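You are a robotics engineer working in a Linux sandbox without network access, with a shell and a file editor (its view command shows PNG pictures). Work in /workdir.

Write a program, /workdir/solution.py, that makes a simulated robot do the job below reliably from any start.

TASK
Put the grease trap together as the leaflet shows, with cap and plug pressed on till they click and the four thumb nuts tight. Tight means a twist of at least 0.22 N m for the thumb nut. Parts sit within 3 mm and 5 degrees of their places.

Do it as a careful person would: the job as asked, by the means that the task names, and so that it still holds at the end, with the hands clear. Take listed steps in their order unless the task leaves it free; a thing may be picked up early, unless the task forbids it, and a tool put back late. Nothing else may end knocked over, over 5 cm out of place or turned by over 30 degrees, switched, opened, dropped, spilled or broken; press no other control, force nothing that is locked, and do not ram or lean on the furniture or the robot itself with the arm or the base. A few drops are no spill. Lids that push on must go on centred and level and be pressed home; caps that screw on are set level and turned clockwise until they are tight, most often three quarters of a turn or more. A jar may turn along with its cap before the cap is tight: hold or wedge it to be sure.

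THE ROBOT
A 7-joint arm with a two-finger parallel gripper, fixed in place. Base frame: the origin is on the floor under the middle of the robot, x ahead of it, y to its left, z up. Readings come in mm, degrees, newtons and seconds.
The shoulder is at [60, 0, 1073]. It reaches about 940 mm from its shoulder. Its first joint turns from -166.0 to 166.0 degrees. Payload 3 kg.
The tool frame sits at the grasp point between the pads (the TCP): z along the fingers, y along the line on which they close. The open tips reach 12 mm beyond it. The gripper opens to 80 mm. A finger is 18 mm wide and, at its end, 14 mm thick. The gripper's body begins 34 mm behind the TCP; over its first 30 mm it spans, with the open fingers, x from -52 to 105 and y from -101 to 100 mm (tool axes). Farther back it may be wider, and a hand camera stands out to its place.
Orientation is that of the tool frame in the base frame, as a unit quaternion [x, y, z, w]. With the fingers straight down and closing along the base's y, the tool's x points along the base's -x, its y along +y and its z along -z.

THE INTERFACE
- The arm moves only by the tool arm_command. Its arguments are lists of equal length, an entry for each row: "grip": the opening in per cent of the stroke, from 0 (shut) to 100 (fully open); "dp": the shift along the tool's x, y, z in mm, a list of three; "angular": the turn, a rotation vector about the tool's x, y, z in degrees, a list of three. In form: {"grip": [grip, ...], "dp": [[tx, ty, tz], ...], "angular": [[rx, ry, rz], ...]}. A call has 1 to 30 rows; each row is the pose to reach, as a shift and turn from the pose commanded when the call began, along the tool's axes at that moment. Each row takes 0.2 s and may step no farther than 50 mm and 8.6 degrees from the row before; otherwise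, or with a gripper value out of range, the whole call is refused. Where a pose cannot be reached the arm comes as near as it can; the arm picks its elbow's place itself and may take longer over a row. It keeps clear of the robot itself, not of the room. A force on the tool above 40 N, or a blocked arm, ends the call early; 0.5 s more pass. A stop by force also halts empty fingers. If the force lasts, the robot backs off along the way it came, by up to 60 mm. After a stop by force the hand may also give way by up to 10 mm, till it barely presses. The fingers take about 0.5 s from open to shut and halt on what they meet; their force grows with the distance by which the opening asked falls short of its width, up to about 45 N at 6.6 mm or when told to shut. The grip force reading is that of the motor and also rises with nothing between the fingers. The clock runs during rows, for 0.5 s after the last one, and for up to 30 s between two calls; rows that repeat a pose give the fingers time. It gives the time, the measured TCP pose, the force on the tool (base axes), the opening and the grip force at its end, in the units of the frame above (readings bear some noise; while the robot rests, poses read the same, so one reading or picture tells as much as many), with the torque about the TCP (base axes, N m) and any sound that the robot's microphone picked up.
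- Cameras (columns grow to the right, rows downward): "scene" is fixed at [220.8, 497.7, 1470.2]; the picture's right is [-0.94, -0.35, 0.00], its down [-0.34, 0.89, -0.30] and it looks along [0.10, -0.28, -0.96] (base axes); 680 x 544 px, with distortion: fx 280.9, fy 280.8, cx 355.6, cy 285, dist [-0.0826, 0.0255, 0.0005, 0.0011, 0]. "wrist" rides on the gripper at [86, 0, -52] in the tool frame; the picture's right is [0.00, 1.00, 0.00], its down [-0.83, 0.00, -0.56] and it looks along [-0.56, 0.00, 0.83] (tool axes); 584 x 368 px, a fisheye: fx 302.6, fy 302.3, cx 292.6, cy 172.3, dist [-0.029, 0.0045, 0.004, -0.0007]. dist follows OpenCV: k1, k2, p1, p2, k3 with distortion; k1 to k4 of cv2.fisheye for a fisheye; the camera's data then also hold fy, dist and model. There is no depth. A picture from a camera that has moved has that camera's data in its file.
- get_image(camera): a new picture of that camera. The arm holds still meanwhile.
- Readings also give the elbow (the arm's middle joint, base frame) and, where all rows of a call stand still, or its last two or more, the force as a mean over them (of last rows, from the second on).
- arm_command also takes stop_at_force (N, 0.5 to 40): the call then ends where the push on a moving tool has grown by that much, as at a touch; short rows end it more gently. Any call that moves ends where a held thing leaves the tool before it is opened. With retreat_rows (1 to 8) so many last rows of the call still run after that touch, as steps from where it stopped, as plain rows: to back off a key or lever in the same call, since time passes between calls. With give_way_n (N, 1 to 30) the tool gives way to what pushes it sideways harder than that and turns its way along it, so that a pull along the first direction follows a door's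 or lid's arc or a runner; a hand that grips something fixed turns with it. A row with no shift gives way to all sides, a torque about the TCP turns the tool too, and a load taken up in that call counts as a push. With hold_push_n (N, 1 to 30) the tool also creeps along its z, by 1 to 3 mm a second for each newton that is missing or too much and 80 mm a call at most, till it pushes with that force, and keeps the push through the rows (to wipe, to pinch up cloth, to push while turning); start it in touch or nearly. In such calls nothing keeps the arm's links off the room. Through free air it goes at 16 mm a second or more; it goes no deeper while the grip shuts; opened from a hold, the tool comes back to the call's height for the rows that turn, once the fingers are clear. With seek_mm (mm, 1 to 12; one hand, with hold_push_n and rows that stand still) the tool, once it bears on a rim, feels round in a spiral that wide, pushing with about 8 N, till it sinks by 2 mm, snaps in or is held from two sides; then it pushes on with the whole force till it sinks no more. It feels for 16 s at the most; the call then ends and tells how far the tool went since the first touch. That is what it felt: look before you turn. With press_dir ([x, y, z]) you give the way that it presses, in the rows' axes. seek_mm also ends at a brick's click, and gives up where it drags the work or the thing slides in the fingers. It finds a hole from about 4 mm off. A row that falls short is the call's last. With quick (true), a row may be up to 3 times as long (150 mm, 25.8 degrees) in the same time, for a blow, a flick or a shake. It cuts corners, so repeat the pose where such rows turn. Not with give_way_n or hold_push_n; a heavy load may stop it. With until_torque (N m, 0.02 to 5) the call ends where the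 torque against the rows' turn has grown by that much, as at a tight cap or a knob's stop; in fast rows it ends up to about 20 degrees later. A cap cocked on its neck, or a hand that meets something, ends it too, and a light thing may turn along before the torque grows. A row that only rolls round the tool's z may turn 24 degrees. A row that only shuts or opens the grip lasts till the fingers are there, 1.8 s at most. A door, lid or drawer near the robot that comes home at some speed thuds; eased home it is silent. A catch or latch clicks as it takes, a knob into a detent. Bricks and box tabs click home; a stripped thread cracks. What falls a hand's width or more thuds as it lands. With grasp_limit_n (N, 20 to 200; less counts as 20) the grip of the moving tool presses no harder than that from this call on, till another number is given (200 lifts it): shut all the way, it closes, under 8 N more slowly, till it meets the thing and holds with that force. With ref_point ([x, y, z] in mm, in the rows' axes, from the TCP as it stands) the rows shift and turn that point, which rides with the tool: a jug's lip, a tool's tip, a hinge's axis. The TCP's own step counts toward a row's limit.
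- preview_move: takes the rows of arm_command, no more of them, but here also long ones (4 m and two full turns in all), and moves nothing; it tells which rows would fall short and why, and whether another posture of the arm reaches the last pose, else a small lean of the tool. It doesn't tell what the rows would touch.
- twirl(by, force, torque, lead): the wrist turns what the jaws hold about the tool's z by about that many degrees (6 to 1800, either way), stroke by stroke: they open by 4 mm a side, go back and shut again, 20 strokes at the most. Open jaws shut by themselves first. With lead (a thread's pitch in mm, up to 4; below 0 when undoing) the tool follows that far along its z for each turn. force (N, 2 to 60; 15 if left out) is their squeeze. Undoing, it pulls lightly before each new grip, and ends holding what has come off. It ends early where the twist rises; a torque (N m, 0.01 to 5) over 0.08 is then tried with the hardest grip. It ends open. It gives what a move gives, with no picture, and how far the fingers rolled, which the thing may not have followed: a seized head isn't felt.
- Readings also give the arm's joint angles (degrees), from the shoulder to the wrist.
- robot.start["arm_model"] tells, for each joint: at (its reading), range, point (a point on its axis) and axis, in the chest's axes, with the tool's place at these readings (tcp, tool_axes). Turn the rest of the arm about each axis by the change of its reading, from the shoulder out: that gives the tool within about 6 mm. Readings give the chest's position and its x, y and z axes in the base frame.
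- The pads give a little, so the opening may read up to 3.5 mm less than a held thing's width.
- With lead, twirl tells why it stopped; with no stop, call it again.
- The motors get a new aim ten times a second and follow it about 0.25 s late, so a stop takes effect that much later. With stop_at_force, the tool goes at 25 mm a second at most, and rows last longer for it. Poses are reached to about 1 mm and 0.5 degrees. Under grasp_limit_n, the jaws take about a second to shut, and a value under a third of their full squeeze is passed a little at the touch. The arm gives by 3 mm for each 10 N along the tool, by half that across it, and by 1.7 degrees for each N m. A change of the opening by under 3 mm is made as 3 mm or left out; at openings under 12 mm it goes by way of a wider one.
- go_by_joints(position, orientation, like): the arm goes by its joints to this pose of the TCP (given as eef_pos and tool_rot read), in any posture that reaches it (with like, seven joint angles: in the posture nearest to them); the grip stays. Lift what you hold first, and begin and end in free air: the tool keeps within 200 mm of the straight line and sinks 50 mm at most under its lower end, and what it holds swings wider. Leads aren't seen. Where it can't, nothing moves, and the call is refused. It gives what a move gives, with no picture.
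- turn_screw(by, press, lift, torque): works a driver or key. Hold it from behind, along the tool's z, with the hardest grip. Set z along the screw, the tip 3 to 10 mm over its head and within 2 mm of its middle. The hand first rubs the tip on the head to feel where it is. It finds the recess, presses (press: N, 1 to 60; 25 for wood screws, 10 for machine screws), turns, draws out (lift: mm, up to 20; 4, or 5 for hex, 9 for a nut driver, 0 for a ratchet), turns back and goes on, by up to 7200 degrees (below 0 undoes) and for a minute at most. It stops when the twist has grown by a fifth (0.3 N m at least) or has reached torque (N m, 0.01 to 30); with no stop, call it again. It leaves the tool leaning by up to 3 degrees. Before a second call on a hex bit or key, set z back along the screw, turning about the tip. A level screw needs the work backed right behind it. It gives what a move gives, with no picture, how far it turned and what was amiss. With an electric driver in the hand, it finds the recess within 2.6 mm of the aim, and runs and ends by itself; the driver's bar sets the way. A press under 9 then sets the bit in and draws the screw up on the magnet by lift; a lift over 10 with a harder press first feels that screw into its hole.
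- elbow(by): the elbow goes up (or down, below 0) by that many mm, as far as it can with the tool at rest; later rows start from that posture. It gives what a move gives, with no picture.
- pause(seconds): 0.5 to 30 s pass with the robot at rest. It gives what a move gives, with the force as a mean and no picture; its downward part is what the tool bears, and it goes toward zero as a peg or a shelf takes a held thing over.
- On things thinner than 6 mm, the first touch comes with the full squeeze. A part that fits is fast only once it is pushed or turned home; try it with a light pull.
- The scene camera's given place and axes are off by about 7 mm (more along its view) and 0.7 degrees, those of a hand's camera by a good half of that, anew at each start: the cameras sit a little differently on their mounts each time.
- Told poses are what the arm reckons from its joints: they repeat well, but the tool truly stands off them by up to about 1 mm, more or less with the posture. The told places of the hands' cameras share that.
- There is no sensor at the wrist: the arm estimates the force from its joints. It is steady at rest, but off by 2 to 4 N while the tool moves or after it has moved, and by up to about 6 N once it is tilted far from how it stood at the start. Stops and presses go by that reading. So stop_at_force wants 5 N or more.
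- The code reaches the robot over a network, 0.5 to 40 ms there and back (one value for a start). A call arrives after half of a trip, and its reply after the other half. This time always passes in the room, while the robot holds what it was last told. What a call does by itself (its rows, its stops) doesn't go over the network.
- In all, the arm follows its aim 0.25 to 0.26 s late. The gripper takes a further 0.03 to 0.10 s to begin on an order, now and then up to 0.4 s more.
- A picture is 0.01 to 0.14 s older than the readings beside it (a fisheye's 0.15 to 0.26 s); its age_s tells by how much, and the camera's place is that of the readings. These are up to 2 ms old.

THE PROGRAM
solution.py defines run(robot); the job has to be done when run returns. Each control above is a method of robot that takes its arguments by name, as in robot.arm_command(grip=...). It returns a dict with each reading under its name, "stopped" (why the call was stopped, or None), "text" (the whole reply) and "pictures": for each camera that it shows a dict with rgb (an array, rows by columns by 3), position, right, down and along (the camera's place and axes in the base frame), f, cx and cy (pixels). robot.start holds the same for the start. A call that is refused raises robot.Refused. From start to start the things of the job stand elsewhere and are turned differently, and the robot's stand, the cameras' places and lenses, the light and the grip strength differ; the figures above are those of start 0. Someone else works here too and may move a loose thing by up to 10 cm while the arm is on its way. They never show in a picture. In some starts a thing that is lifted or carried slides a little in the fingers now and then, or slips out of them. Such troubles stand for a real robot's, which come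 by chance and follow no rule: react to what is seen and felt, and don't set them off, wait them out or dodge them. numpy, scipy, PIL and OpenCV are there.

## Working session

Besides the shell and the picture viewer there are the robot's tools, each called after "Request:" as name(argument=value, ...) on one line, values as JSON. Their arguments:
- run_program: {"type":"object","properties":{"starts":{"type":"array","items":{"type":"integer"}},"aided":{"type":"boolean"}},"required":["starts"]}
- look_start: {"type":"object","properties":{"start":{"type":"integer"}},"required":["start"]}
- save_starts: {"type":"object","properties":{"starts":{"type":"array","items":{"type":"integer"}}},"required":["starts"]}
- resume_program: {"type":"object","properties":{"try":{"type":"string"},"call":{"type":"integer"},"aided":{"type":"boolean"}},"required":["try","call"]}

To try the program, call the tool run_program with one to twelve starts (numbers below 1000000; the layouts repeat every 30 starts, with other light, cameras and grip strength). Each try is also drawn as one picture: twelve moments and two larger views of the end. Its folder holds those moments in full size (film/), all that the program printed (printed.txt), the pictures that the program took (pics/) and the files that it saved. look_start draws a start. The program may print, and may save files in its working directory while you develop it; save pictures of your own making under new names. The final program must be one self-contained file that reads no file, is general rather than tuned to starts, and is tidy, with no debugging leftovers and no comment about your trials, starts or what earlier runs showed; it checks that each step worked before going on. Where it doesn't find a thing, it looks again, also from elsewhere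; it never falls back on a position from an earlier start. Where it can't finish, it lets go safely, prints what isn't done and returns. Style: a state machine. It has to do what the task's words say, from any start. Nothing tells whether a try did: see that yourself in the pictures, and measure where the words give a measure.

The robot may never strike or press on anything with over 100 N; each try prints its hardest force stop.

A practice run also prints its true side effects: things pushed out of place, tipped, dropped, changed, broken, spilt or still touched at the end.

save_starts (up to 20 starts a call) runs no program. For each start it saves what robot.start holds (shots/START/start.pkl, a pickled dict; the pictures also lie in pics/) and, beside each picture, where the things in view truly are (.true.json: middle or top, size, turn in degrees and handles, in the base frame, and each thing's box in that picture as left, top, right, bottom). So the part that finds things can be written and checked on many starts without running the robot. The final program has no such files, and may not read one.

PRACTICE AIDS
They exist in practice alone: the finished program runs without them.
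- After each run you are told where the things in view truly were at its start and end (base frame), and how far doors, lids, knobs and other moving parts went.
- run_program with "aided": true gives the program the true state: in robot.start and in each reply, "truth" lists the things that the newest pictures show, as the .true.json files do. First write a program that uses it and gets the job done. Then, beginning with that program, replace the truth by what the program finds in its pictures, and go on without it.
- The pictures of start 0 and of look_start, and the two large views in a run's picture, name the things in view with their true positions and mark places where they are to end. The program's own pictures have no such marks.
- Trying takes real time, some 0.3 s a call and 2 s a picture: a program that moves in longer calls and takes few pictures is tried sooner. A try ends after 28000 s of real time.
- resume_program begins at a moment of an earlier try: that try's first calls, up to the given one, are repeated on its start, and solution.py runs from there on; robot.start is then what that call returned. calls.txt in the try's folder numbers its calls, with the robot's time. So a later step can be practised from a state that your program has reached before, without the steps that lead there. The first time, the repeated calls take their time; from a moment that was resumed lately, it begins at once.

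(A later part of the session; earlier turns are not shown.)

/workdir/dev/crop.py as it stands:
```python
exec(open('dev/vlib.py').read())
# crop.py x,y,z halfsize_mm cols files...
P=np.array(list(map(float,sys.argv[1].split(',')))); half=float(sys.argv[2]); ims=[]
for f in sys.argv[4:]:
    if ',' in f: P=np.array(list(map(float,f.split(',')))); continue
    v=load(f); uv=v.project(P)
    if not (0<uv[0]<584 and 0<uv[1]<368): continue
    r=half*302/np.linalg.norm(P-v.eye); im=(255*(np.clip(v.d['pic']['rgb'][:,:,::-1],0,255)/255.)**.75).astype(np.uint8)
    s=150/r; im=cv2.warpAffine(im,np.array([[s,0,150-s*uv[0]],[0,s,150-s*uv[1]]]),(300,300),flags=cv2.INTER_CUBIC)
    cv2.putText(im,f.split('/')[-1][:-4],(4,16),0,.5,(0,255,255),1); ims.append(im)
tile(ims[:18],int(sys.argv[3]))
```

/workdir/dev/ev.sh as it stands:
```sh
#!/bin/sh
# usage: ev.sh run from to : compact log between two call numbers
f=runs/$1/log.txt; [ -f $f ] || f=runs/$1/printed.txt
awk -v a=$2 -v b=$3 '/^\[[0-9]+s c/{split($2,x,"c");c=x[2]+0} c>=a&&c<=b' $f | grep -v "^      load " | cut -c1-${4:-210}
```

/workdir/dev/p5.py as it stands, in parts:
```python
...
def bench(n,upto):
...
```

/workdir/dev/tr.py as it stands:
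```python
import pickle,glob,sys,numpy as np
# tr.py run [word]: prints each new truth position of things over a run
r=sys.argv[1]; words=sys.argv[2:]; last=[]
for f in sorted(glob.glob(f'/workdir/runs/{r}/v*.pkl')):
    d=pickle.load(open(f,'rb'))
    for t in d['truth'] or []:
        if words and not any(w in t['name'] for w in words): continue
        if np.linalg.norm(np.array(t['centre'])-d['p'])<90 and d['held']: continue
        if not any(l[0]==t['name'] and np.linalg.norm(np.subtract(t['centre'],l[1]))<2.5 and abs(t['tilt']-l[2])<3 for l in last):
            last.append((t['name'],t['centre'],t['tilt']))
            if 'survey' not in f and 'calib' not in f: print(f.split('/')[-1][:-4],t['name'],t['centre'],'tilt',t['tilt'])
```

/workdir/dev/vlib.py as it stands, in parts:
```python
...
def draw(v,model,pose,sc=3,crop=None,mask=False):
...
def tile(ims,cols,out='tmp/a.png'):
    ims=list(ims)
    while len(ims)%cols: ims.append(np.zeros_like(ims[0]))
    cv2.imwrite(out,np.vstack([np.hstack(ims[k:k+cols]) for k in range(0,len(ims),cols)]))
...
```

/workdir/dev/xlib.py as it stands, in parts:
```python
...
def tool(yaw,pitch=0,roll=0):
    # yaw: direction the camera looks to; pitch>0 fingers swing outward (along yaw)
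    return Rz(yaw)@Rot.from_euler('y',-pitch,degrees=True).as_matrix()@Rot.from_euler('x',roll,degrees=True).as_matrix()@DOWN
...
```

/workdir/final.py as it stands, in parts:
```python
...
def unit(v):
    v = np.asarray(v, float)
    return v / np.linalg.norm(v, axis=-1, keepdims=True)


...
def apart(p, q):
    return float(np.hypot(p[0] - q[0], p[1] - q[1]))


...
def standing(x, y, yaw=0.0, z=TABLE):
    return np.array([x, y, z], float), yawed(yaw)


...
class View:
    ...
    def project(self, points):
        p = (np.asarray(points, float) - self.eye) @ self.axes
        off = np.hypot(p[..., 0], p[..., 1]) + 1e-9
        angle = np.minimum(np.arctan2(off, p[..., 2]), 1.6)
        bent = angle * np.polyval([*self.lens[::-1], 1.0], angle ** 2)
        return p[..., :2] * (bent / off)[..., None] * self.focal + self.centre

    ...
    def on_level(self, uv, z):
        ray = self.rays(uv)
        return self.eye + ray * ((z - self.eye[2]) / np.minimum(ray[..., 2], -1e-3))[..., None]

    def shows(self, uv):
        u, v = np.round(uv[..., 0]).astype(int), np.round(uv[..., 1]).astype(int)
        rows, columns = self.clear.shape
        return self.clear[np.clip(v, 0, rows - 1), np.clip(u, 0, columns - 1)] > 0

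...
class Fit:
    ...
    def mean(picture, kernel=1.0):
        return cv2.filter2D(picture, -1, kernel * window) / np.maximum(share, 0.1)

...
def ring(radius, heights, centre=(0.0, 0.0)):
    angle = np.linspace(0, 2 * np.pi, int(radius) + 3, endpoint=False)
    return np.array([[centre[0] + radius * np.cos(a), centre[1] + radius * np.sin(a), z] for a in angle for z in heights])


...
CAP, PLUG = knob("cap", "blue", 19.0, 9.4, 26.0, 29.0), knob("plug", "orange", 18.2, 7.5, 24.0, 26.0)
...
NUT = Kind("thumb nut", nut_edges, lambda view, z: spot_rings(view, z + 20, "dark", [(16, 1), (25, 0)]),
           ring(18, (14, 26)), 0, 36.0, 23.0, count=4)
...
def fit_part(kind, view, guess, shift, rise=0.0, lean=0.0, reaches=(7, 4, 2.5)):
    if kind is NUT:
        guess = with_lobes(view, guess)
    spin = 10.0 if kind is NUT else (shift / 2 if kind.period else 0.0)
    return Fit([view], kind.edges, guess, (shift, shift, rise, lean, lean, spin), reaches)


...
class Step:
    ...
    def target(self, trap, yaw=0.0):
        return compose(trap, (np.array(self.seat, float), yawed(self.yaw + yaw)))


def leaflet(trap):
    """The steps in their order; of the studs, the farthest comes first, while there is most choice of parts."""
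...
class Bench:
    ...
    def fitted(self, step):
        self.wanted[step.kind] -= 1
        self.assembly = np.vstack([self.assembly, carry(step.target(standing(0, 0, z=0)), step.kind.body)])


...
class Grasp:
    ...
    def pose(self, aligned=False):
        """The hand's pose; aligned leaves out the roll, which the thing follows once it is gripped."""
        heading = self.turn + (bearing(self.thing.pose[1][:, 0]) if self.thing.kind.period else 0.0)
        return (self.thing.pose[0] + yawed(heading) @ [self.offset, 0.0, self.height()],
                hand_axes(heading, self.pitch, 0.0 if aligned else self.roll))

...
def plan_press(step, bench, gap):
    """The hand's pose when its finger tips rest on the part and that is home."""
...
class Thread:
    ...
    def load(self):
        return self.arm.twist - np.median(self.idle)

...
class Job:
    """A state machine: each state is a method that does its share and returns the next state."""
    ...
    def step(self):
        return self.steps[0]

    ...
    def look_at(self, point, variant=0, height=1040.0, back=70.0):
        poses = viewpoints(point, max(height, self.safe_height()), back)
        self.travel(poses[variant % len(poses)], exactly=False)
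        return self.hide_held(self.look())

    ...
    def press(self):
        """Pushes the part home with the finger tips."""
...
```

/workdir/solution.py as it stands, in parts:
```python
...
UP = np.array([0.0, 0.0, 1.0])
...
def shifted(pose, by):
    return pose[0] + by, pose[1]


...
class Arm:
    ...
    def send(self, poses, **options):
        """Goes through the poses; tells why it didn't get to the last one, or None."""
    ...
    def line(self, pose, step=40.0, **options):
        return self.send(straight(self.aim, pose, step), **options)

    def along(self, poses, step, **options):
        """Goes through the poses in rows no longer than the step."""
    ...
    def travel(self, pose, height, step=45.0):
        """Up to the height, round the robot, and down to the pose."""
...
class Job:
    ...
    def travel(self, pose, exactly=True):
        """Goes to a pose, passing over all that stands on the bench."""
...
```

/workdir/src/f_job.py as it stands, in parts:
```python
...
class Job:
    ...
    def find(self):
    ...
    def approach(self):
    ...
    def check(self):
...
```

```bash
cd /workdir && for r in runs/020_*; do echo $r; grep -B12 "^\[.*check plug" $r/printed.txt | grep -A12 "release plug" | grep -v "fit \|look" | cut -c1-170; done 2>/dev/null | head -70
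```

```text
runs/020_start100
runs/020_start105
[995s c433 1229r] release plug over 3.1 F [-2.5 -2.   0.9] xy [0.1 0. ]
[998s c436 1232r] press plug 
      >> 1005.0 [433.8 636.4 927.5] [-6.2 -8.4 26.8] open 0.0 ['heard: snap']
[1006s c440 1243r] check plug sounds ['snap']
runs/020_start110
[460s c189 581r] release plug over 3.2 F [0.4 0.5 0.7] xy [ 0.4 -0.2]
[463s c192 584r] press plug 
      >> 476.7 [437.  625.5 927.6] [-6.  -9.3 28.5] open 0.0 ['heard: snap']
[478s c199 621r] check plug sounds ['snap']
runs/020_start112
[488s c187 620r] release plug over 2.8 F [2.4 0.1 0.9] xy [ 0.3 -0. ]
[491s c190 623r] press plug 
      >> 498.4 [346.9 643.4 927.2] [-3.4 -9.5 28. ] open 0.0 ['heard: snap']
[500s c194 643r] check plug sounds ['snap']
runs/020_start115
[450s c185 539r] release plug over 1.8 F [-3.  -0.5  1.3] xy [ 1.6 -0.4]
[452s c188 542r] press plug 
[474s c198 594r] check plug sounds []
runs/020_start117
runs/020_start118
runs/020_start90
[478s c192 600r] release plug over 2.7 F [-0.9 -0.3  2.6] xy [ 0.5 -0.1]
[481s c195 603r] press plug 
      >> 488.3 [571.3 619.5 927.5] [-4.5 -5.8 26.6] open 0.0 ['heard: snap']
[490s c199 620r] check plug sounds ['snap']
runs/020_start91
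[461s c196 553r] release plug over 3.4 F [-1.2  0.5  0.8] xy [ 0.5 -0.2]
[463s c199 556r] press plug 
      >> 470.3 [291.6 699.1 927.8] [ -4.1 -10.2  27.3] open 0.0 ['heard: snap']
[472s c203 577r] check plug sounds ['snap']
runs/020_start92
[443s c183 553r] release plug over 2.8 F [ 2.4 -1.4  2.7] xy [ 0.5 -0.1]
[446s c186 557r] press plug 
      >> 452.8 [363.  699.8 927.6] [-1.9 -8.5 26.7] open 0.0 ['heard: snap']
[454s c190 577r] check plug sounds ['snap']
runs/020_start93
runs/020_start94
[451s c198 545r] release plug over 2.9 F [ 0.9 -1.1  0.3] xy [0.5 0.1]
[453s c201 548r] press plug 
      >> 460.5 [290.1 707.1 927.5] [-3.8 -8.9 26.2] open 0.0 ['heard: snap']
[462s c205 568r] check plug sounds ['snap']
```

```bash
cd /workdir && sh dev/ev.sh 020_start115 180 198 200; sh dev/ev.sh 020_start117 205 232 200; cat dev/xlib.py | head -40; cat dev/x10.py; python3 dev/tr.py 020_start100 plug
```

```text
[438s c180 516r] bring plug held [ 3.8  0.  25.5] open 36.9 F [-1.7 -0.8 -0.7]
    look v040_bring [682.5 521.2 960.9] spin 5 err [0.1 0.3 0.1] q3 12.4
      truth held [ 0.3 -0.5 11.9] 0 sampling plug
      fit measure_held [-0.1 -0.5  0.   0.   0.   0. ] sup 0.82 shown 0.78
      fit track_trap [-1.7  1.3  0.   0.   0.  -0.2] sup 0.75 shown 0.38
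[442s c182 523r] insert plug 
      >> 449.9 [683.5 520.1 917.1] [-3.  -0.5  1.3] open 36.6 ['the tool went since the first touch: [-1.2, -0.6, -3.4]', 'heard: snap', 'stopped in row 5: it sank and bears again, or is held from two
[450s c185 539r] release plug over 1.8 F [-3.  -0.5  1.3] xy [ 1.6 -0.4]
[452s c188 542r] press plug 
[474s c198 594r] check plug sounds []
    look v041_check [ 658.6  499.3 1009.1] spin 0 err [-0.1 -0.  -0.9] q3 11.0
      fit track_trap [ 1.3 -0.3  0.   0.   0.  -0.1] sup 0.96 shown 0.54
      fit in_place [0.1 0.1 0.6 0.  0.  0. ] sup 1.00 shown 1.00
[515s c206 599r] find plug 
    look v047_find [ 340.3  223.3 1040.1] spin -0 err [-0.4  0.   0.1] q3 0.7
      seen plug(395,267)1.50 wash(298,489)1.50 wash(158,501)1.50 wash(267,443)1.50 wash(394,376)0.86 wash(724,587)0.16 thum(357,339)1.50 thum(111,616)1.24 thum(204,539)0.54 thum(603,-29)0.35
[521s c211 604r] approach plug at [395.5 266.9 740. ] pitch 0 roll 0 off 0 slant 0 swerve 0 aside False spin 10 room 12
    look v048_approach [395.7 267.  816.3] spin 10 err [0.2 0.1 0.3] q3 0.4
      fit approach [-1.2 -0.3  0.   0.   0.   0. ] sup 0.83 shown 1.00
[530s c214 611r] take plug 
[541s c218 620r] bring plug held [-0.1  0.  25.8] open 35.9 F [-1.3 -0.3 -1.7]
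    look v049_bring [327.3 662.9 960.7] spin 15 err [-0.4  0.6 -0.1] q3 12.5
      truth held [ 0.9  1.4 12.1] 0 sampling plug
      fit measure_held [0.3 0.  0.  0.  0.  0. ] sup 0.72 shown 0.50
      fit track_trap [-0.9  1.9  0.   0.   0.   0.5] sup 0.91 shown 0.34
[545s c220 625r] insert plug 
      >> 552.8 [328.1 662.5 917.4] [0.8 0.4 1.4] open 35.9 ['the tool went since the first touch: [0.1, -1.3, -3.4]', 'heard: snap', 'stopped in row 5: it sank and bears again, or is held from two sid
[553s c223 641r] release plug over 2.1 F [0.8 0.4 1.4] xy [ 1.  -0.8]
[556s c226 645r] press plug 
Not finished: the plug won't go home. Not fitted: plug, washer, washer, washer, washer, thumb nut, thumb nut, thumb nut, thumb nut.
import numpy as np, cv2, time, pickle
from scipy.spatial.transform import Rotation as Rot
np.set_printoptions(precision=2,suppress=True,linewidth=160)
def unit(v): v=np.asarray(v,float); return v/np.linalg.norm(v)
def Rz(a): return Rot.from_euler('z',a,degrees=True).as_matrix()
DOWN=np.diag([-1.,1,-1])
CAMP=np.array([86.,0,-52])
CAMR=np.array([[0,1,0],[-0.8271,0,-0.5621],[-0.5621,0,0.8271]]).T
def tool(yaw,pitch=0,roll=0):
    # yaw: direction the camera looks to; pitch>0 fingers swing outward (along yaw)
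    return Rz(yaw)@Rot.from_euler('y',-pitch,degrees=True).as_matrix()@Rot.from_euler('x',roll,degrees=True).as_matrix()@DOWN
def campose(c,target,yaw=None):
    c=np.array(c,float);d=unit(np.array(target,float)-c)
    if yaw is None: yaw=np.degrees(np.arctan2(d[1],d[0]))
    r=Rz(yaw)@[0,1,0]; r=unit(r-d*(r@d)); dn=np.cross(d,r)
    R=np.column_stack([r,dn,d])@CAMR.T
    u,_,v=np.linalg.svd(R);R=u@v
    return c-R@CAMP,R
class Arm:
    def __init__(s,robot):
        s.r=robot; s.upd(robot.start); s.cp=s.p.copy(); s.cR=s.R.copy(); s.g=100.; s.n=0
    def upd(s,o):
        s.o=o; s.p=np.array(o['eef_pos'],float); s.R=Rot.from_quat(o['tool_rot']).as_matrix(); s.q=np.array(o['joint angles'])
    def rows(s,poses,grips=None,**kw):
        dp=[(s.cR.T@(p-s.cp)).tolist() for p,R in poses]
        an=[Rot.from_matrix(s.cR.T@R).as_rotvec(degrees=True).tolist() for p,R in poses]
        o=s.r.arm_command(grip=grips or [s.g]*len(dp),dp=dp,angular=an,**kw); s.upd(o)
        if o['stopped']: s.cp=s.p.copy(); s.cR=s.R.copy(); print('STOP',o['stopped'])
        else: s.cp,s.cR=np.array(poses[-1][0],float),poses[-1][1]
        return o
    def move(s,p,R=None,step=40,astep=7,**kw):
        p=np.array(p,float); R=s.cR if R is None else R
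        rv=Rot.from_matrix(s.cR.T@R).as_rotvec(); p0,R0=s.cp.copy(),s.cR.copy()
        n=int(max(1,np.ceil(np.linalg.norm(p-p0)/step),np.ceil(np.degrees(np.linalg.norm(rv))/astep)))
        ps=[(p0+(p-p0)*k/n,R0@Rot.from_rotvec(rv*k/n).as_matrix()) for k in range(1,n+1)]
        for i in range(0,n,24):
            o=s.rows(ps[i:i+24],**kw)
            if o['stopped']: break
        return o
    def grip(s,mm,n=1,**kw):
np.set_printoptions(precision=1,suppress=True,linewidth=200)
def run(robot):
    arm=Arm(robot)
    def st(tag): print(tag,arm.reply['time_s'],np.array(arm.reply['joint angles']),'elbow',arm.reply['elbow'],'err',arm.pose[0]-arm.aim[0],rotvec(arm.aim[1].T@arm.pose[1]),[l for l in arm.reply['text'].split('\n') if 'reach' in l or 'stop' in l or 'posture' in l])
    for c in ([90,370,1080,0,0,0],[10,400,1040,0,0,0],[20,700,1040,0,0,0],[50,760,1040,-90,0,0],[50,780,1040,0,0,0],[50,780,1000,180,0,0],[80,450,1000,-95,0,0],[20,450,1000,-95,0,0],[20,700,1000,-95,0,0],[50,862,1000,0,0,-24],[50,862,1000,30,12,-24],[100,330,1040,100,0,0]):
        print(arm.travel(drawn_in(from_polar(np.array(c,float))),1000)); st(str(c))
        arm.straighten(); st('    ->')
        arm.send([arm.aim]*2); st('    ->')
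v048_find sampling plug [488.0, 579.0, 904.0] tilt 0
v075_check sampling plug [490.0, 581.0, 904.0] tilt 0
```

```bash
cd /workdir && python3 - <<'E'
import pickle,numpy as np
d=pickle.load(open('runs/020_start100/v048_find.pkl','rb'))
x=f'''
np.set_printoptions(precision=1,suppress=True,linewidth=200)
def run(robot):
    j=Job(robot); j.mount=np.array({d['mount'].tolist()}); j.bench.trap=(np.array({d['trap'][0].tolist()}),np.array({d['trap'][1].tolist()}))
    j.steps=leaflet(j.bench.trap)
    while j.kind is not PLUG: j.bench.fitted(j.steps.pop(0))
    a=j.arm
    rd=a.read
    def read(o):
        r=rd(o); print(o['time_s'],a.pose[0],np.array(o['ft_force']),o['stopped'],o.get('heard'),[l[:150] for l in o['text'].split('\\n') if 'went' in l]); return r
    a.read=read
    def tr():
        o=robot.get_image(camera='wrist'); print([ (t['name'],t['centre'],t['tilt']) for t in o['truth'] if 'plug' in t['name'] or 'lid' in t['name']])
    tr(); print('target',j.step.target(j.bench.trap)[0])
    print(plan_press(j.step,j.bench,0.0))
    try: j.press()
    except Stuck as e: print(e)
    tr()
    j.look_at(j.step.target(j.bench.trap)[0],0,960,90); tr()
    j.look_at(j.step.target(j.bench.trap)[0],1,960,90); tr()
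'''
open('solution.py','w').write(open('final.py').read()+x)
E
sed -n '210,214p' runs/020_start100/calls.txt
```

```text
210 512.1 s arm_command
211 512.8 s arm_command
212 513.7 s arm_command
213 514.8 s arm_command
214 516.8 s arm_command
```

Request:
resume_program(try="020_start100", call=213, aided=true)

```text
start 100: the program ran to its end; ended at 547 s after 21 calls; force stops 0; side effects: none; picture: runs/021_start100/film.png
truly, at the start (base frame, mm): grease trap middle [549.0, 516.0, 828.0], turned -45.0 degrees; screen plate middle [858.0, 389.0, 817.0], turned -17.0 degrees; weir plate middle [836.0, 316.0, 817.0], turned -17.0 degrees; scum plate middle [847.0, 353.0, 817.0], turned -17.0 degrees; strainer basket middle [700.0, 281.0, 779.0], turned 39.0 degrees; dip pipe middle [638.0, 172.0, 799.0], turned 167.0 degrees; trap lid middle [229.0, 731.0, 756.0], turned -119.0 degrees; nylon washer middle [618.0, 258.0, 744.0], turned -144.0 degrees; nylon washer middle [630.0, 96.0, 744.0], turned 132.0 degrees; nylon washer middle [404.0, 334.0, 744.0], turned -81.0 degrees; nylon washer middle [454.0, 399.0, 744.0], turned 179.0 degrees; pipe cap middle [534.0, 214.0, 753.0], turned -82.0 degrees; sampling plug middle [770.0, 170.0, 752.0], turned 163.0 degrees; thumb nut middle [347.0, 476.0, 753.0], turned 61.0 degrees; thumb nut middle [273.0, 512.0, 753.0], turned -174.0 degrees; thumb nut middle [404.0, 431.0, 753.0], turned -12.0 degrees
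truly, at the end (base frame, mm): grease trap middle [549.0, 516.0, 828.0], turned -45.0 degrees; trap lid middle [550.0, 516.0, 909.0], turned -45.0 degrees; nylon washer middle [618.0, 258.0, 744.0], turned -144.0 degrees; nylon washer middle [630.0, 96.0, 744.0], turned 132.0 degrees; nylon washer middle [404.0, 334.0, 744.0], turned -81.0 degrees; nylon washer middle [454.0, 399.0, 744.0], turned 179.0 degrees; sampling plug middle [488.0, 579.0, 904.0], turned -142.0 degrees; thumb nut middle [347.0, 476.0, 753.0], turned 61.0 degrees; thumb nut middle [273.0, 512.0, 753.0], turned -174.0 degrees; thumb nut middle [404.0, 431.0, 753.0], turned -12.0 degrees; thumb nut middle [296.0, 407.0, 753.0], turned 88.0 degrees; grease trap leaflet middle [526.0, 870.0, 873.0], turned -46.0 degrees; plate stand middle [876.0, 409.0, 758.0], turned -18.0 degrees
[('trap lid', [550.0, 516.0, 909.0], 0), ('sampling plug', [487.0, 579.0, 904.0], 0)]
target [488.6 578.4 889.5]
(array([488.6, 578.4, 925.5]), array([[-0.5, -0.9,  0. ],
       [-0.9,  0.5,  0. ],
       [ 0. ,  0. , -1. ]]))
516.9 [488.6 578.1 942.8] [ 0.7  1.5 -0.4] None None []
518.2 [488.8 578.3 931.9] [1.6 0.6 1.2] None None []
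522.3 [489.  578.4 928.2] [-3.3 -7.6 28.1] None None []
523.8 [488.8 578.  937.9] [ 2.6  0.9 -2.4] None None []
524.9 [488.9 578.4 931.4] [1.7 1.  0.7] None None []
529.0 [489.3 578.3 928.5] [-3.3 -7.1 27.8] None None []
530.5 [488.5 578.3 937.5] [ 2.3  2.2 -0.9] None None []
531.6 [488.9 578.5 931.9] [2.1 0.7 1.1] None None []
535.7 [489.2 578.5 928.2] [-2.9 -7.7 27.4] None None []
537.2 [489.  578.2 938. ] [ 1.5  1.9 -1.5] None None []
the plug won't go home
[('trap lid', [550.0, 516.0, 909.0], 0), ('sampling plug', [488.0, 579.0, 904.0], 0)]
538.9 [434.8 505.8 959.9] [ 1.4  0.4 -1.9] None None []
[('trap lid', [550.0, 516.0, 909.0], 0), ('sampling plug', [488.0, 579.0, 904.0], 0)]
542.9 [561.4 525.  960.7] [ 0.7  1.1 -0.5] None None []
543.9 [ 561.1  524.5 1015.7] [ 1.   1.  -1.6] None None []
545.4 [ 560.2  525.1 1015.2] [ 2.1  1.  -1.1] None None []
546.6 [560.6 524.6 959.7] [ 3.7  1.6 -0.9] None None []
[('trap lid', [550.0, 516.0, 909.0], 0), ('sampling plug', [488.0, 579.0, 904.0], 0)]
```

```bash
cd /workdir && python3 - <<'E'
s=open('solution.py').read()
i=s.index("    try: j.press()")
s=s[:i]+'''
    pose=plan_press(j.step,j.bench,0.0); a.gap=0.0
    j.travel(shifted(pose,UP*17))
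    a.along([shifted(pose,UP*6)],4,stop_at_force=10)
    a.along([shifted(pose,-UP*14)],1.2,stop_at_force=30); print(a.reply['text'])
    a.line(shifted(pose,UP*4),8)
    print('hold 30'); a.send([a.aim]*12,hold_push_n=30); print(a.reply['text'])
    a.line(shifted(pose,UP*4),8)
    print('deeper')
    for d in (4,8,12,16,20,24,28): a.send([shifted(pose,-UP*d)]*2)
    a.line(shifted(pose,UP*14),8)
    tr()
'''
open('solution.py','w').write(s)
E
```

```text
(no output)
```

Request:
resume_program(try="020_start100", call=213, aided=true)

```text
start 100: the program ran to its end; ended at 534 s after 16 calls; force stops 4, the hardest at 53 N; side effects: none; picture: runs/022_start100/film.png
truly, at the start (base frame, mm): grease trap middle [549.0, 516.0, 828.0], turned -45.0 degrees; screen plate middle [858.0, 389.0, 817.0], turned -17.0 degrees; weir plate middle [836.0, 316.0, 817.0], turned -17.0 degrees; scum plate middle [847.0, 353.0, 817.0], turned -17.0 degrees; strainer basket middle [700.0, 281.0, 779.0], turned 39.0 degrees; dip pipe middle [638.0, 172.0, 799.0], turned 167.0 degrees; trap lid middle [229.0, 731.0, 756.0], turned -119.0 degrees; nylon washer middle [618.0, 258.0, 744.0], turned -144.0 degrees; nylon washer middle [630.0, 96.0, 744.0], turned 132.0 degrees; nylon washer middle [404.0, 334.0, 744.0], turned -81.0 degrees; nylon washer middle [454.0, 399.0, 744.0], turned 179.0 degrees; pipe cap middle [534.0, 214.0, 753.0], turned -82.0 degrees; sampling plug middle [770.0, 170.0, 752.0], turned 163.0 degrees; thumb nut middle [347.0, 476.0, 753.0], turned 61.0 degrees; thumb nut middle [273.0, 512.0, 753.0], turned -174.0 degrees; thumb nut middle [404.0, 431.0, 753.0], turned -12.0 degrees
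truly, at the end (base frame, mm): grease trap middle [549.0, 516.0, 828.0], turned -45.0 degrees; trap lid middle [550.0, 516.0, 909.0], turned -45.0 degrees; nylon washer middle [618.0, 258.0, 744.0], turned -144.0 degrees; nylon washer middle [630.0, 96.0, 744.0], turned 132.0 degrees; nylon washer middle [404.0, 334.0, 744.0], turned -81.0 degrees; nylon washer middle [454.0, 399.0, 744.0], turned 179.0 degrees; sampling plug middle [487.0, 579.0, 903.0], turned -142.0 degrees; thumb nut middle [347.0, 476.0, 753.0], turned 61.0 degrees; thumb nut middle [273.0, 512.0, 753.0], turned -174.0 degrees; thumb nut middle [404.0, 431.0, 753.0], turned -12.0 degrees; thumb nut middle [296.0, 407.0, 753.0], turned 88.0 degrees; grease trap leaflet middle [526.0, 870.0, 873.0], turned -46.0 degrees
 889.5]
(array([488.6, 578.4, 925.5]), array([[-0.5, -0.9,  0. ],
       [-0.9,  0.5,  0. ],
       [ 0. ,  0. , -1. ]]))
516.9 [488.6 578.  942.5] [ 1.3  1.5 -0.2] None None []
518.2 [488.9 578.4 931.7] [2.2 0.8 0.8] None None []
522.3 [489.2 578.7 928.2] [-3.5 -7.9 27.4] None None []
time_s: 522.3
eef_pos: [489.2, 578.7, 928.2]
tool_rot: [-0.49, 0.872, -0.002, 0.001]
ft_force: [-3.5, -7.9, 27.4]
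wrist_torque: [-0.24, 0.37, 0.07]
opening: 0.0
grasp_force: 33.3
joint angles: [42.4, 40.0, 14.5, 82.5, -11.1, 58.9, 0.7]
elbow: [241.1, 193.0, 1264.1]
joints allow a turn about the tool's z of: [130.0, -230.0]
chest position: [-0.7, -0.8, 1073.0]
chest axes: [[1.0, 0.0, 0.0006], [0.0, 1.0, 0.0007], [-0.0006, -0.0007, 1.0]]
523.4 [489.2 578.6 929.3] [2.2 0.6 0.9] None None []
hold 30
526.3 [488.9 578.4 927.5] [-5.4 -9.4 30.4] None snap []
time_s: 526.3
eef_pos: [488.9, 578.4, 927.5]
tool_rot: [-0.491, 0.871, -0.001, 0.001]
ft_force: [-5.4, -9.4, 30.4]
mean force: [-4.38, -8.02, 25.61]
wrist_torque: [-0.23, 0.34, 0.12]
opening: 0.0
grasp_force: 33.5
joint angles: [42.3, 40.0, 14.6, 82.7, -11.1, 58.6, 0.6]
elbow: [241.1, 193.0, 1264.1]
joints allow a turn about the tool's z of: [130.0, -230.0]
chest position: [-0.6, -0.8, 1073.0]
chest axes: [[1.0, 0.0, 0.0007], [0.0, 1.0, 0.0008], [-0.0007, -0.0008, 1.0]]
heard: snap
527.0 [488.8 578.3 927.5] [-4.6 -7.8 27.2] None None []
deeper
527.9 [488.8 579.2 927.4] [ 0.7 -0.4  3.5] stopped in row 2: the force on the tool passed its limit at 43 N (the readings are from after the stop); the commanded pose is now the measured one None []
528.8 [488.8 579.2 927.4] [-4.4 -4.8 20.2] None None []
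529.7 [488.8 579.2 927.3] [-6.2 -7.  26.9] None None []
530.6 [488.8 579.2 927.3] [-7.5 -9.  33.3] None None []
531.5 [488.8 579.7 927.4] [-0.8 -2.2  5.3] stopped in row 2: the force on the tool passed its limit at 44 N (the readings are from after the stop); the commanded pose is now the measured one None []
532.5 [488.9 580.2 927.3] [ 0.3 -0.9  5.9] stopped in row 2: the force on the tool passed its limit at 48 N (the readings are from after the stop); the commanded pose is now the measured one None []
533.3 [488.9 580.6 927.4] [-0.5 -1.5  6.2] stopped in row 2: the force on the tool passed its limit at 53 N (the readings are from after the stop); the commanded pose is now the measured one None []
534.2 [490.  578.8 937.4] [ 3.1  1.  -0.7] None None []
[('trap lid', [550.0, 516.0, 909.0], 0), ('sampling plug', [487.0, 579.0, 903.0], 0)]
```

```bash
cd /workdir && python3 - <<'E'
import pickle,glob
from collections import Counter
for w in ('cap','pipe','plug','lid'):
    c=Counter()
    for r in sorted(glob.glob('runs/020_*')):
        for f in sorted(glob.glob(r+'/v*check.pkl'))[4:9]:
            d=pickle.load(open(f,'rb'))
            for t in d['truth']:
                if t['name'].split()[-1]==w and t['centre'][2]>805: c[tuple(t['foot_top_z'])]+=1
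    print(w,c)
E
python3 dev/tr.py 020_start115 nut | head; python3 dev/tr.py 020_start93 plug;  python3 dev/tr.py 020_start94 washer;  python3 dev/tr.py 020_start90 washer
```

```text
cap Counter({(857.0, 883.0): 42, (857.0, 884.0): 1})
pipe Counter({(748.0, 866.0): 50, (748.0, 867.0): 5})
plug Counter({(891.0, 915.0): 16, (892.0, 916.0): 2})
lid Counter({(892.0, 925.0): 30, (892.0, 926.0): 1})
v059_approach thumb nut [294.0, 493.0, 756.0] tilt 67
v060_find thumb nut [291.0, 493.0, 754.0] tilt 56
v063_check thumb nut [753.0, 450.0, 919.0] tilt 0
v067_check thumb nut [603.0, 577.0, 919.0] tilt 0
v074_find thumb nut [296.0, 492.0, 757.0] tilt 90
v043_lost sampling plug [465.0, 168.0, 752.0] tilt 180
v048_check nylon washer [365.0, 769.0, 902.0] tilt 0
v052_check nylon washer [478.0, 657.0, 902.0] tilt 0
v056_check nylon washer [226.0, 632.0, 902.0] tilt 0
v060_check nylon washer [339.0, 518.0, 902.0] tilt 0
v068_check nylon washer [339.0, 552.0, 902.0] tilt 180
v048_check nylon washer [496.0, 682.0, 902.0] tilt 0
v052_check nylon washer [637.0, 547.0, 902.0] tilt 0
v056_check nylon washer [384.0, 565.0, 902.0] tilt 0
v060_check nylon washer [527.0, 431.0, 902.0] tilt 0
v064_check nylon washer [635.0, 549.0, 902.0] tilt 0
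v064_check nylon washer [494.0, 684.0, 901.0] tilt 0
v064_check nylon washer [383.0, 568.0, 901.0] tilt 0
v064_check nylon washer [524.0, 433.0, 902.0] tilt 0
v068_check nylon washer [529.0, 420.0, 904.0] tilt 0
v073_check nylon washer [535.0, 422.0, 903.0] tilt 21
v076_find nylon washer [534.0, 420.0, 905.0] tilt 34
v079_find nylon washer [497.0, 285.0, 744.0] tilt 0
```

```bash
cd /workdir && python3 dev/crop.py 291,493,754 40 6 runs/020_start115/v059*.pkl runs/020_start115/v060*.pkl runs/020_start115/v061*.pkl runs/020_start115/v064*.pkl runs/020_start115/v06[89]*.pkl runs/020_start115/v07[0-5]*.pkl 465,168,752 runs/020_start93/v04[3-7]*.pkl; ls runs/020_start115 | sed -n '60,95p' | tr '\n' ' '
```

```text
v054_find.pkl v055_approach.pkl v056_bring.pkl v057_check.pkl v058_find.pkl v059_approach.pkl v060_find.pkl v061_approach.pkl v062_bring.pkl v063_check.pkl v064_find.pkl v065_approach.pkl v066_bring.pkl v067_check.pkl v068_find.pkl v069_approach.pkl v070_find.pkl v071_find.pkl v072_find.pkl v073_approach.pkl v074_find.pkl v075_approach.pkl v076_bring.pkl v077_check.pkl v078_find.pkl v079_find.pkl v080_find.pkl v081_find.pkl v082_find.pkl v083_find.pkl v084_find.pkl v085_approach.pkl v086_find.pkl v087_find.pkl v088_find.pkl v089_find.pkl 
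```

View /workdir/tmp/a.png

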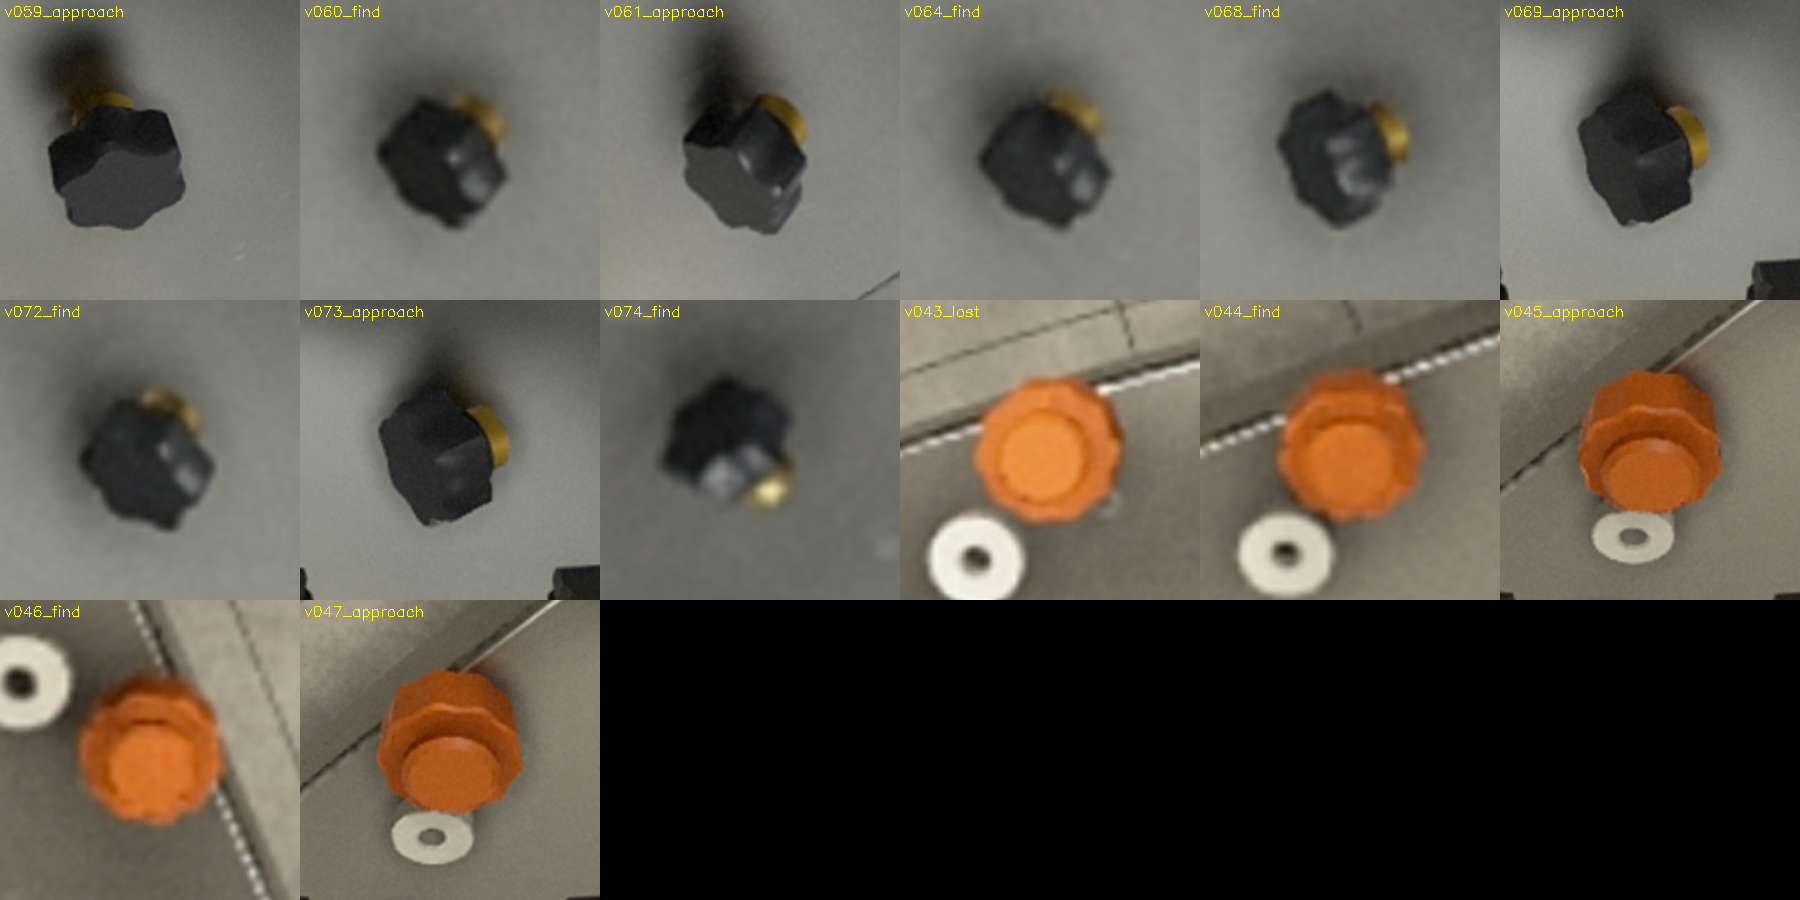

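```bash
cd /workdir && cat > dev/n2.py <<'E'
exec(open('dev/vlib.py').read())
# colour of nuts and of their surroundings
for r in sorted(glob.glob('runs/020_*')):
    A=[];B=[]
    for f in sorted(glob.glob(r+'/v*find.pkl'))[3::2]:
        v=load(f)
        for t in v.d['truth']:
            if t['name']=='thumb nut' and t['tilt']==0 and t['centre'][2]<760:
                c=np.array(t['centre']); 
                if unit(c-v.eye)[2]>-.75: continue
                a=v.project(ring(9,[760],c)); b=v.project(ring(26,[750],c))
                if v.shows(a).all() and v.shows(b).all():
                    A.append(np.median([v.rgb[int(y),int(x)] for x,y in a],0)); B.append(np.median([v.rgb[int(y),int(x)] for x,y in b],0))
    A=np.array(A);B=np.array(B)
    k=np.argsort(B.mean(1)/A.mean(1))[:3]
    print(r,len(A),'nut',np.median(A,0).round(),'bench',np.median(B,0).round(),'worst',[(A[i].round().tolist(),B[i].round().tolist()) for i in k[:2]])
E
python3 dev/n2.py
```

```text
runs/020_start100 9 nut [27. 28. 31.] bench [53. 53. 52.] worst [([27.0, 28.0, 31.0], [43.0, 42.0, 40.0]), ([31.0, 33.0, 37.0], [51.0, 52.0, 51.0])]
runs/020_start105 5 nut [35. 36. 39.] bench [59. 59. 58.] worst [([50.0, 52.0, 56.0], [75.0, 74.0, 73.0]), ([35.0, 36.0, 39.0], [56.0, 55.0, 54.0])]
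runs/020_start110 9 nut [30. 32. 34.] bench [74. 74. 73.] worst [([23.0, 23.0, 25.0], [46.0, 46.0, 44.0]), ([30.0, 32.0, 34.0], [62.0, 63.0, 62.0])]
runs/020_start112 8 nut [31. 32. 35.] bench [55. 54. 53.] worst [([29.0, 30.0, 33.0], [48.0, 48.0, 48.0]), ([33.0, 34.0, 37.0], [55.0, 54.0, 53.0])]
runs/020_start115 6 nut [41. 42. 45.] bench [94. 95. 94.] worst [([59.0, 61.0, 66.0], [98.0, 99.0, 98.0]), ([60.0, 61.0, 65.0], [99.0, 101.0, 98.0])]
runs/020_start117 7 nut [31. 30. 32.] bench [54. 54. 51.] worst [([33.0, 33.0, 36.0], [48.0, 47.0, 44.0]), ([32.0, 33.0, 34.0], [48.0, 48.0, 45.0])]
runs/020_start118 3 nut [41. 42. 45.] bench [58. 57. 56.] worst [([41.0, 42.0, 45.0], [49.0, 49.0, 49.0]), ([39.0, 40.0, 43.0], [58.0, 57.0, 56.0])]
runs/020_start90 11 nut [34. 35. 38.] bench [74. 74. 75.] worst [([46.0, 47.0, 52.0], [74.0, 74.0, 75.0]), ([46.0, 47.0, 51.0], [79.0, 78.0, 77.0])]
runs/020_start91 9 nut [29. 29. 31.] bench [53. 53. 52.] worst [([43.0, 43.0, 45.0], [50.0, 50.0, 49.0]), ([65.0, 65.0, 67.0], [92.0, 89.0, 90.0])]
runs/020_start92 7 nut [31. 31. 33.] bench [55. 53. 52.] worst [([35.0, 35.0, 37.0], [48.0, 48.0, 45.0]), ([31.0, 31.0, 33.0], [55.0, 53.0, 52.0])]
runs/020_start93 3 nut [31. 31. 32.] bench [64. 63. 60.] worst [([33.0, 33.0, 34.0], [63.0, 63.0, 58.0]), ([31.0, 31.0, 32.0], [64.0, 62.0, 60.0])]
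runs/020_start94 9 nut [41. 42. 44.] bench [79. 80. 77.] worst [([44.0, 45.0, 48.0], [68.0, 68.0, 66.0]), ([41.0, 42.0, 44.0], [73.0, 74.0, 71.0])]
```

```bash
cd /workdir && cat > dev/n3.py <<'E'
exec(open('dev/vlib.py').read())
V=[load(f) for r in sorted(glob.glob('runs/020_*')) for f in sorted(glob.glob(r+'/v*find.pkl'))[4:16:2]+sorted(glob.glob(r+'/v*approach.pkl'))[-4:]]
def variants(v):
    I=v.rgb.mean(2); C=cv2.GaussianBlur(v.rgb[...,2]-v.rgb[...,0],(0,0),0.8)
    yield 'plain',-I
    yield 'k2',-I+2*np.clip(C,-8,8)
    yield 'log',-80*np.log(I+10)
    yield 'logk2',-80*np.log(np.maximum(I-2*np.clip(C,-8,8),0)+10)
    yield 'logk3',-80*np.log(np.maximum(I-3*np.clip(C,-8,8),0)+10)
    yield 'min',-80*np.log(np.maximum(3*v.rgb[...,0]-2*v.rgb[...,2],0)+10)
R={}
rng=np.random.default_rng(0)
for v in V:
    T=[np.array(t['centre']) for t in v.d['truth'] if t['name']=='thumb nut' and t['tilt']==0 and t['centre'][2]<760]
    T=[c for c in T if unit(c-v.eye)[2]<-.7 and v.shows(v.project(ring(20,[760],c))).all()]
    F=[v.on_level(rng.uniform([100,60],[480,300]),740) for _ in range(3)]
    for name,im in variants(v):
        v.signals['dark']=im.astype(np.float32)
        for c in T:
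            f=fit_part(NUT,v,standing(*(c[:2]+rng.normal(0,1.5,2))),6.0); R.setdefault(name,[]).append((f.support,apart(f.pose[0],c),'app' in v.name))
        for c in F: R.setdefault(name+'_false',[]).append((fit_part(NUT,v,standing(*c[:2]),6.0).support,0,'app' in v.name))
for k,a in R.items():
    a=np.array(a)
    for app in (0,1):
        b=a[a[:,2]==app]; print(k,app,len(b),'sup',np.percentile(b[:,0],[2,10,25,50,90,98]).round(2),'err',np.percentile(b[:,1],[50,90]).round(1))
E
python3 dev/n3.py
```

```text
plain_false 0 216 sup [0.   0.   0.01 0.09 0.29 0.42] err [0. 0.]
plain_false 1 144 sup [0.   0.   0.01 0.04 0.19 0.29] err [0. 0.]
k2_false 0 216 sup [0.   0.   0.02 0.1  0.3  0.47] err [0. 0.]
k2_false 1 144 sup [0.   0.   0.02 0.05 0.17 0.28] err [0. 0.]
log_false 0 216 sup [0.   0.   0.   0.06 0.28 0.42] err [0. 0.]
log_false 1 144 sup [0.   0.   0.   0.03 0.22 0.33] err [0. 0.]
logk2_false 0 216 sup [0.   0.   0.   0.08 0.29 0.46] err [0. 0.]
logk2_false 1 144 sup [0.   0.   0.01 0.04 0.19 0.33] err [0. 0.]
logk3_false 0 216 sup [0.   0.   0.01 0.08 0.3  0.44] err [0. 0.]
logk3_false 1 144 sup [0.   0.   0.01 0.06 0.21 0.36] err [0. 0.]
min_false 0 216 sup [0.   0.   0.02 0.11 0.3  0.47] err [0. 0.]
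min_false 1 144 sup [0.   0.   0.03 0.07 0.25 0.41] err [0. 0.]
plain 0 84 sup [0.33 0.67 0.76 0.83 0.98 1.  ] err [1.  2.6]
plain 1 27 sup [0.17 0.23 0.41 0.57 0.66 0.71] err [1.1 2.6]
k2 0 84 sup [0.5  0.71 0.81 0.87 0.98 1.  ] err [1.1 2.6]
k2 1 27 sup [0.22 0.42 0.58 0.65 0.74 0.78] err [0.9 2.1]
log 0 84 sup [0.43 0.72 0.77 0.84 0.98 1.  ] err [1.2 3. ]
log 1 27 sup [0.24 0.34 0.55 0.6  0.77 0.8 ] err [0.7 2.9]
logk2 0 84 sup [0.56 0.7  0.75 0.83 0.96 1.  ] err [1.2 2.9]
logk2 1 27 sup [0.28 0.28 0.38 0.64 0.76 0.82] err [0.6 2.9]
logk3 0 84 sup [0.46 0.65 0.71 0.79 0.96 0.98] err [1.2 3. ]
logk3 1 27 sup [0.27 0.37 0.6  0.64 0.77 0.82] err [0.7 1.9]
min 0 84 sup [0.59 0.66 0.72 0.8  0.94 0.98] err [1.1 2.9]
min 1 27 sup [0.36 0.38 0.62 0.69 0.76 0.82] err [0.6 2. ]
```

```bash
cd /workdir && cat > dev/n4.py <<'E'
exec(open('dev/vlib.py').read())
ims=[]
for r in sorted(glob.glob('runs/020_*')):
  for f in sorted(glob.glob(r+'/v*approach.pkl'))[-3:-1]:
    v=load(f)
    T=[np.array(t['centre']) for t in v.d['truth'] if t['name']=='thumb nut' and t['tilt']==0 and t['centre'][2]<760 and apart(t['centre'],v.tool[0])<50]
    for c in T[:1]:
        ft=fit_part(NUT,v,standing(*c[:2]),5.0); im=draw(v,NUT.edges,ft.pose,3,(330,330)); cv2.putText(im,'%.2f'%ft.support,(4,16),0,.6,(0,255,255),1); ims.append(im)
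tile(ims[:10],5)
E
python3 dev/n4.py
```

```text
(no output)
```

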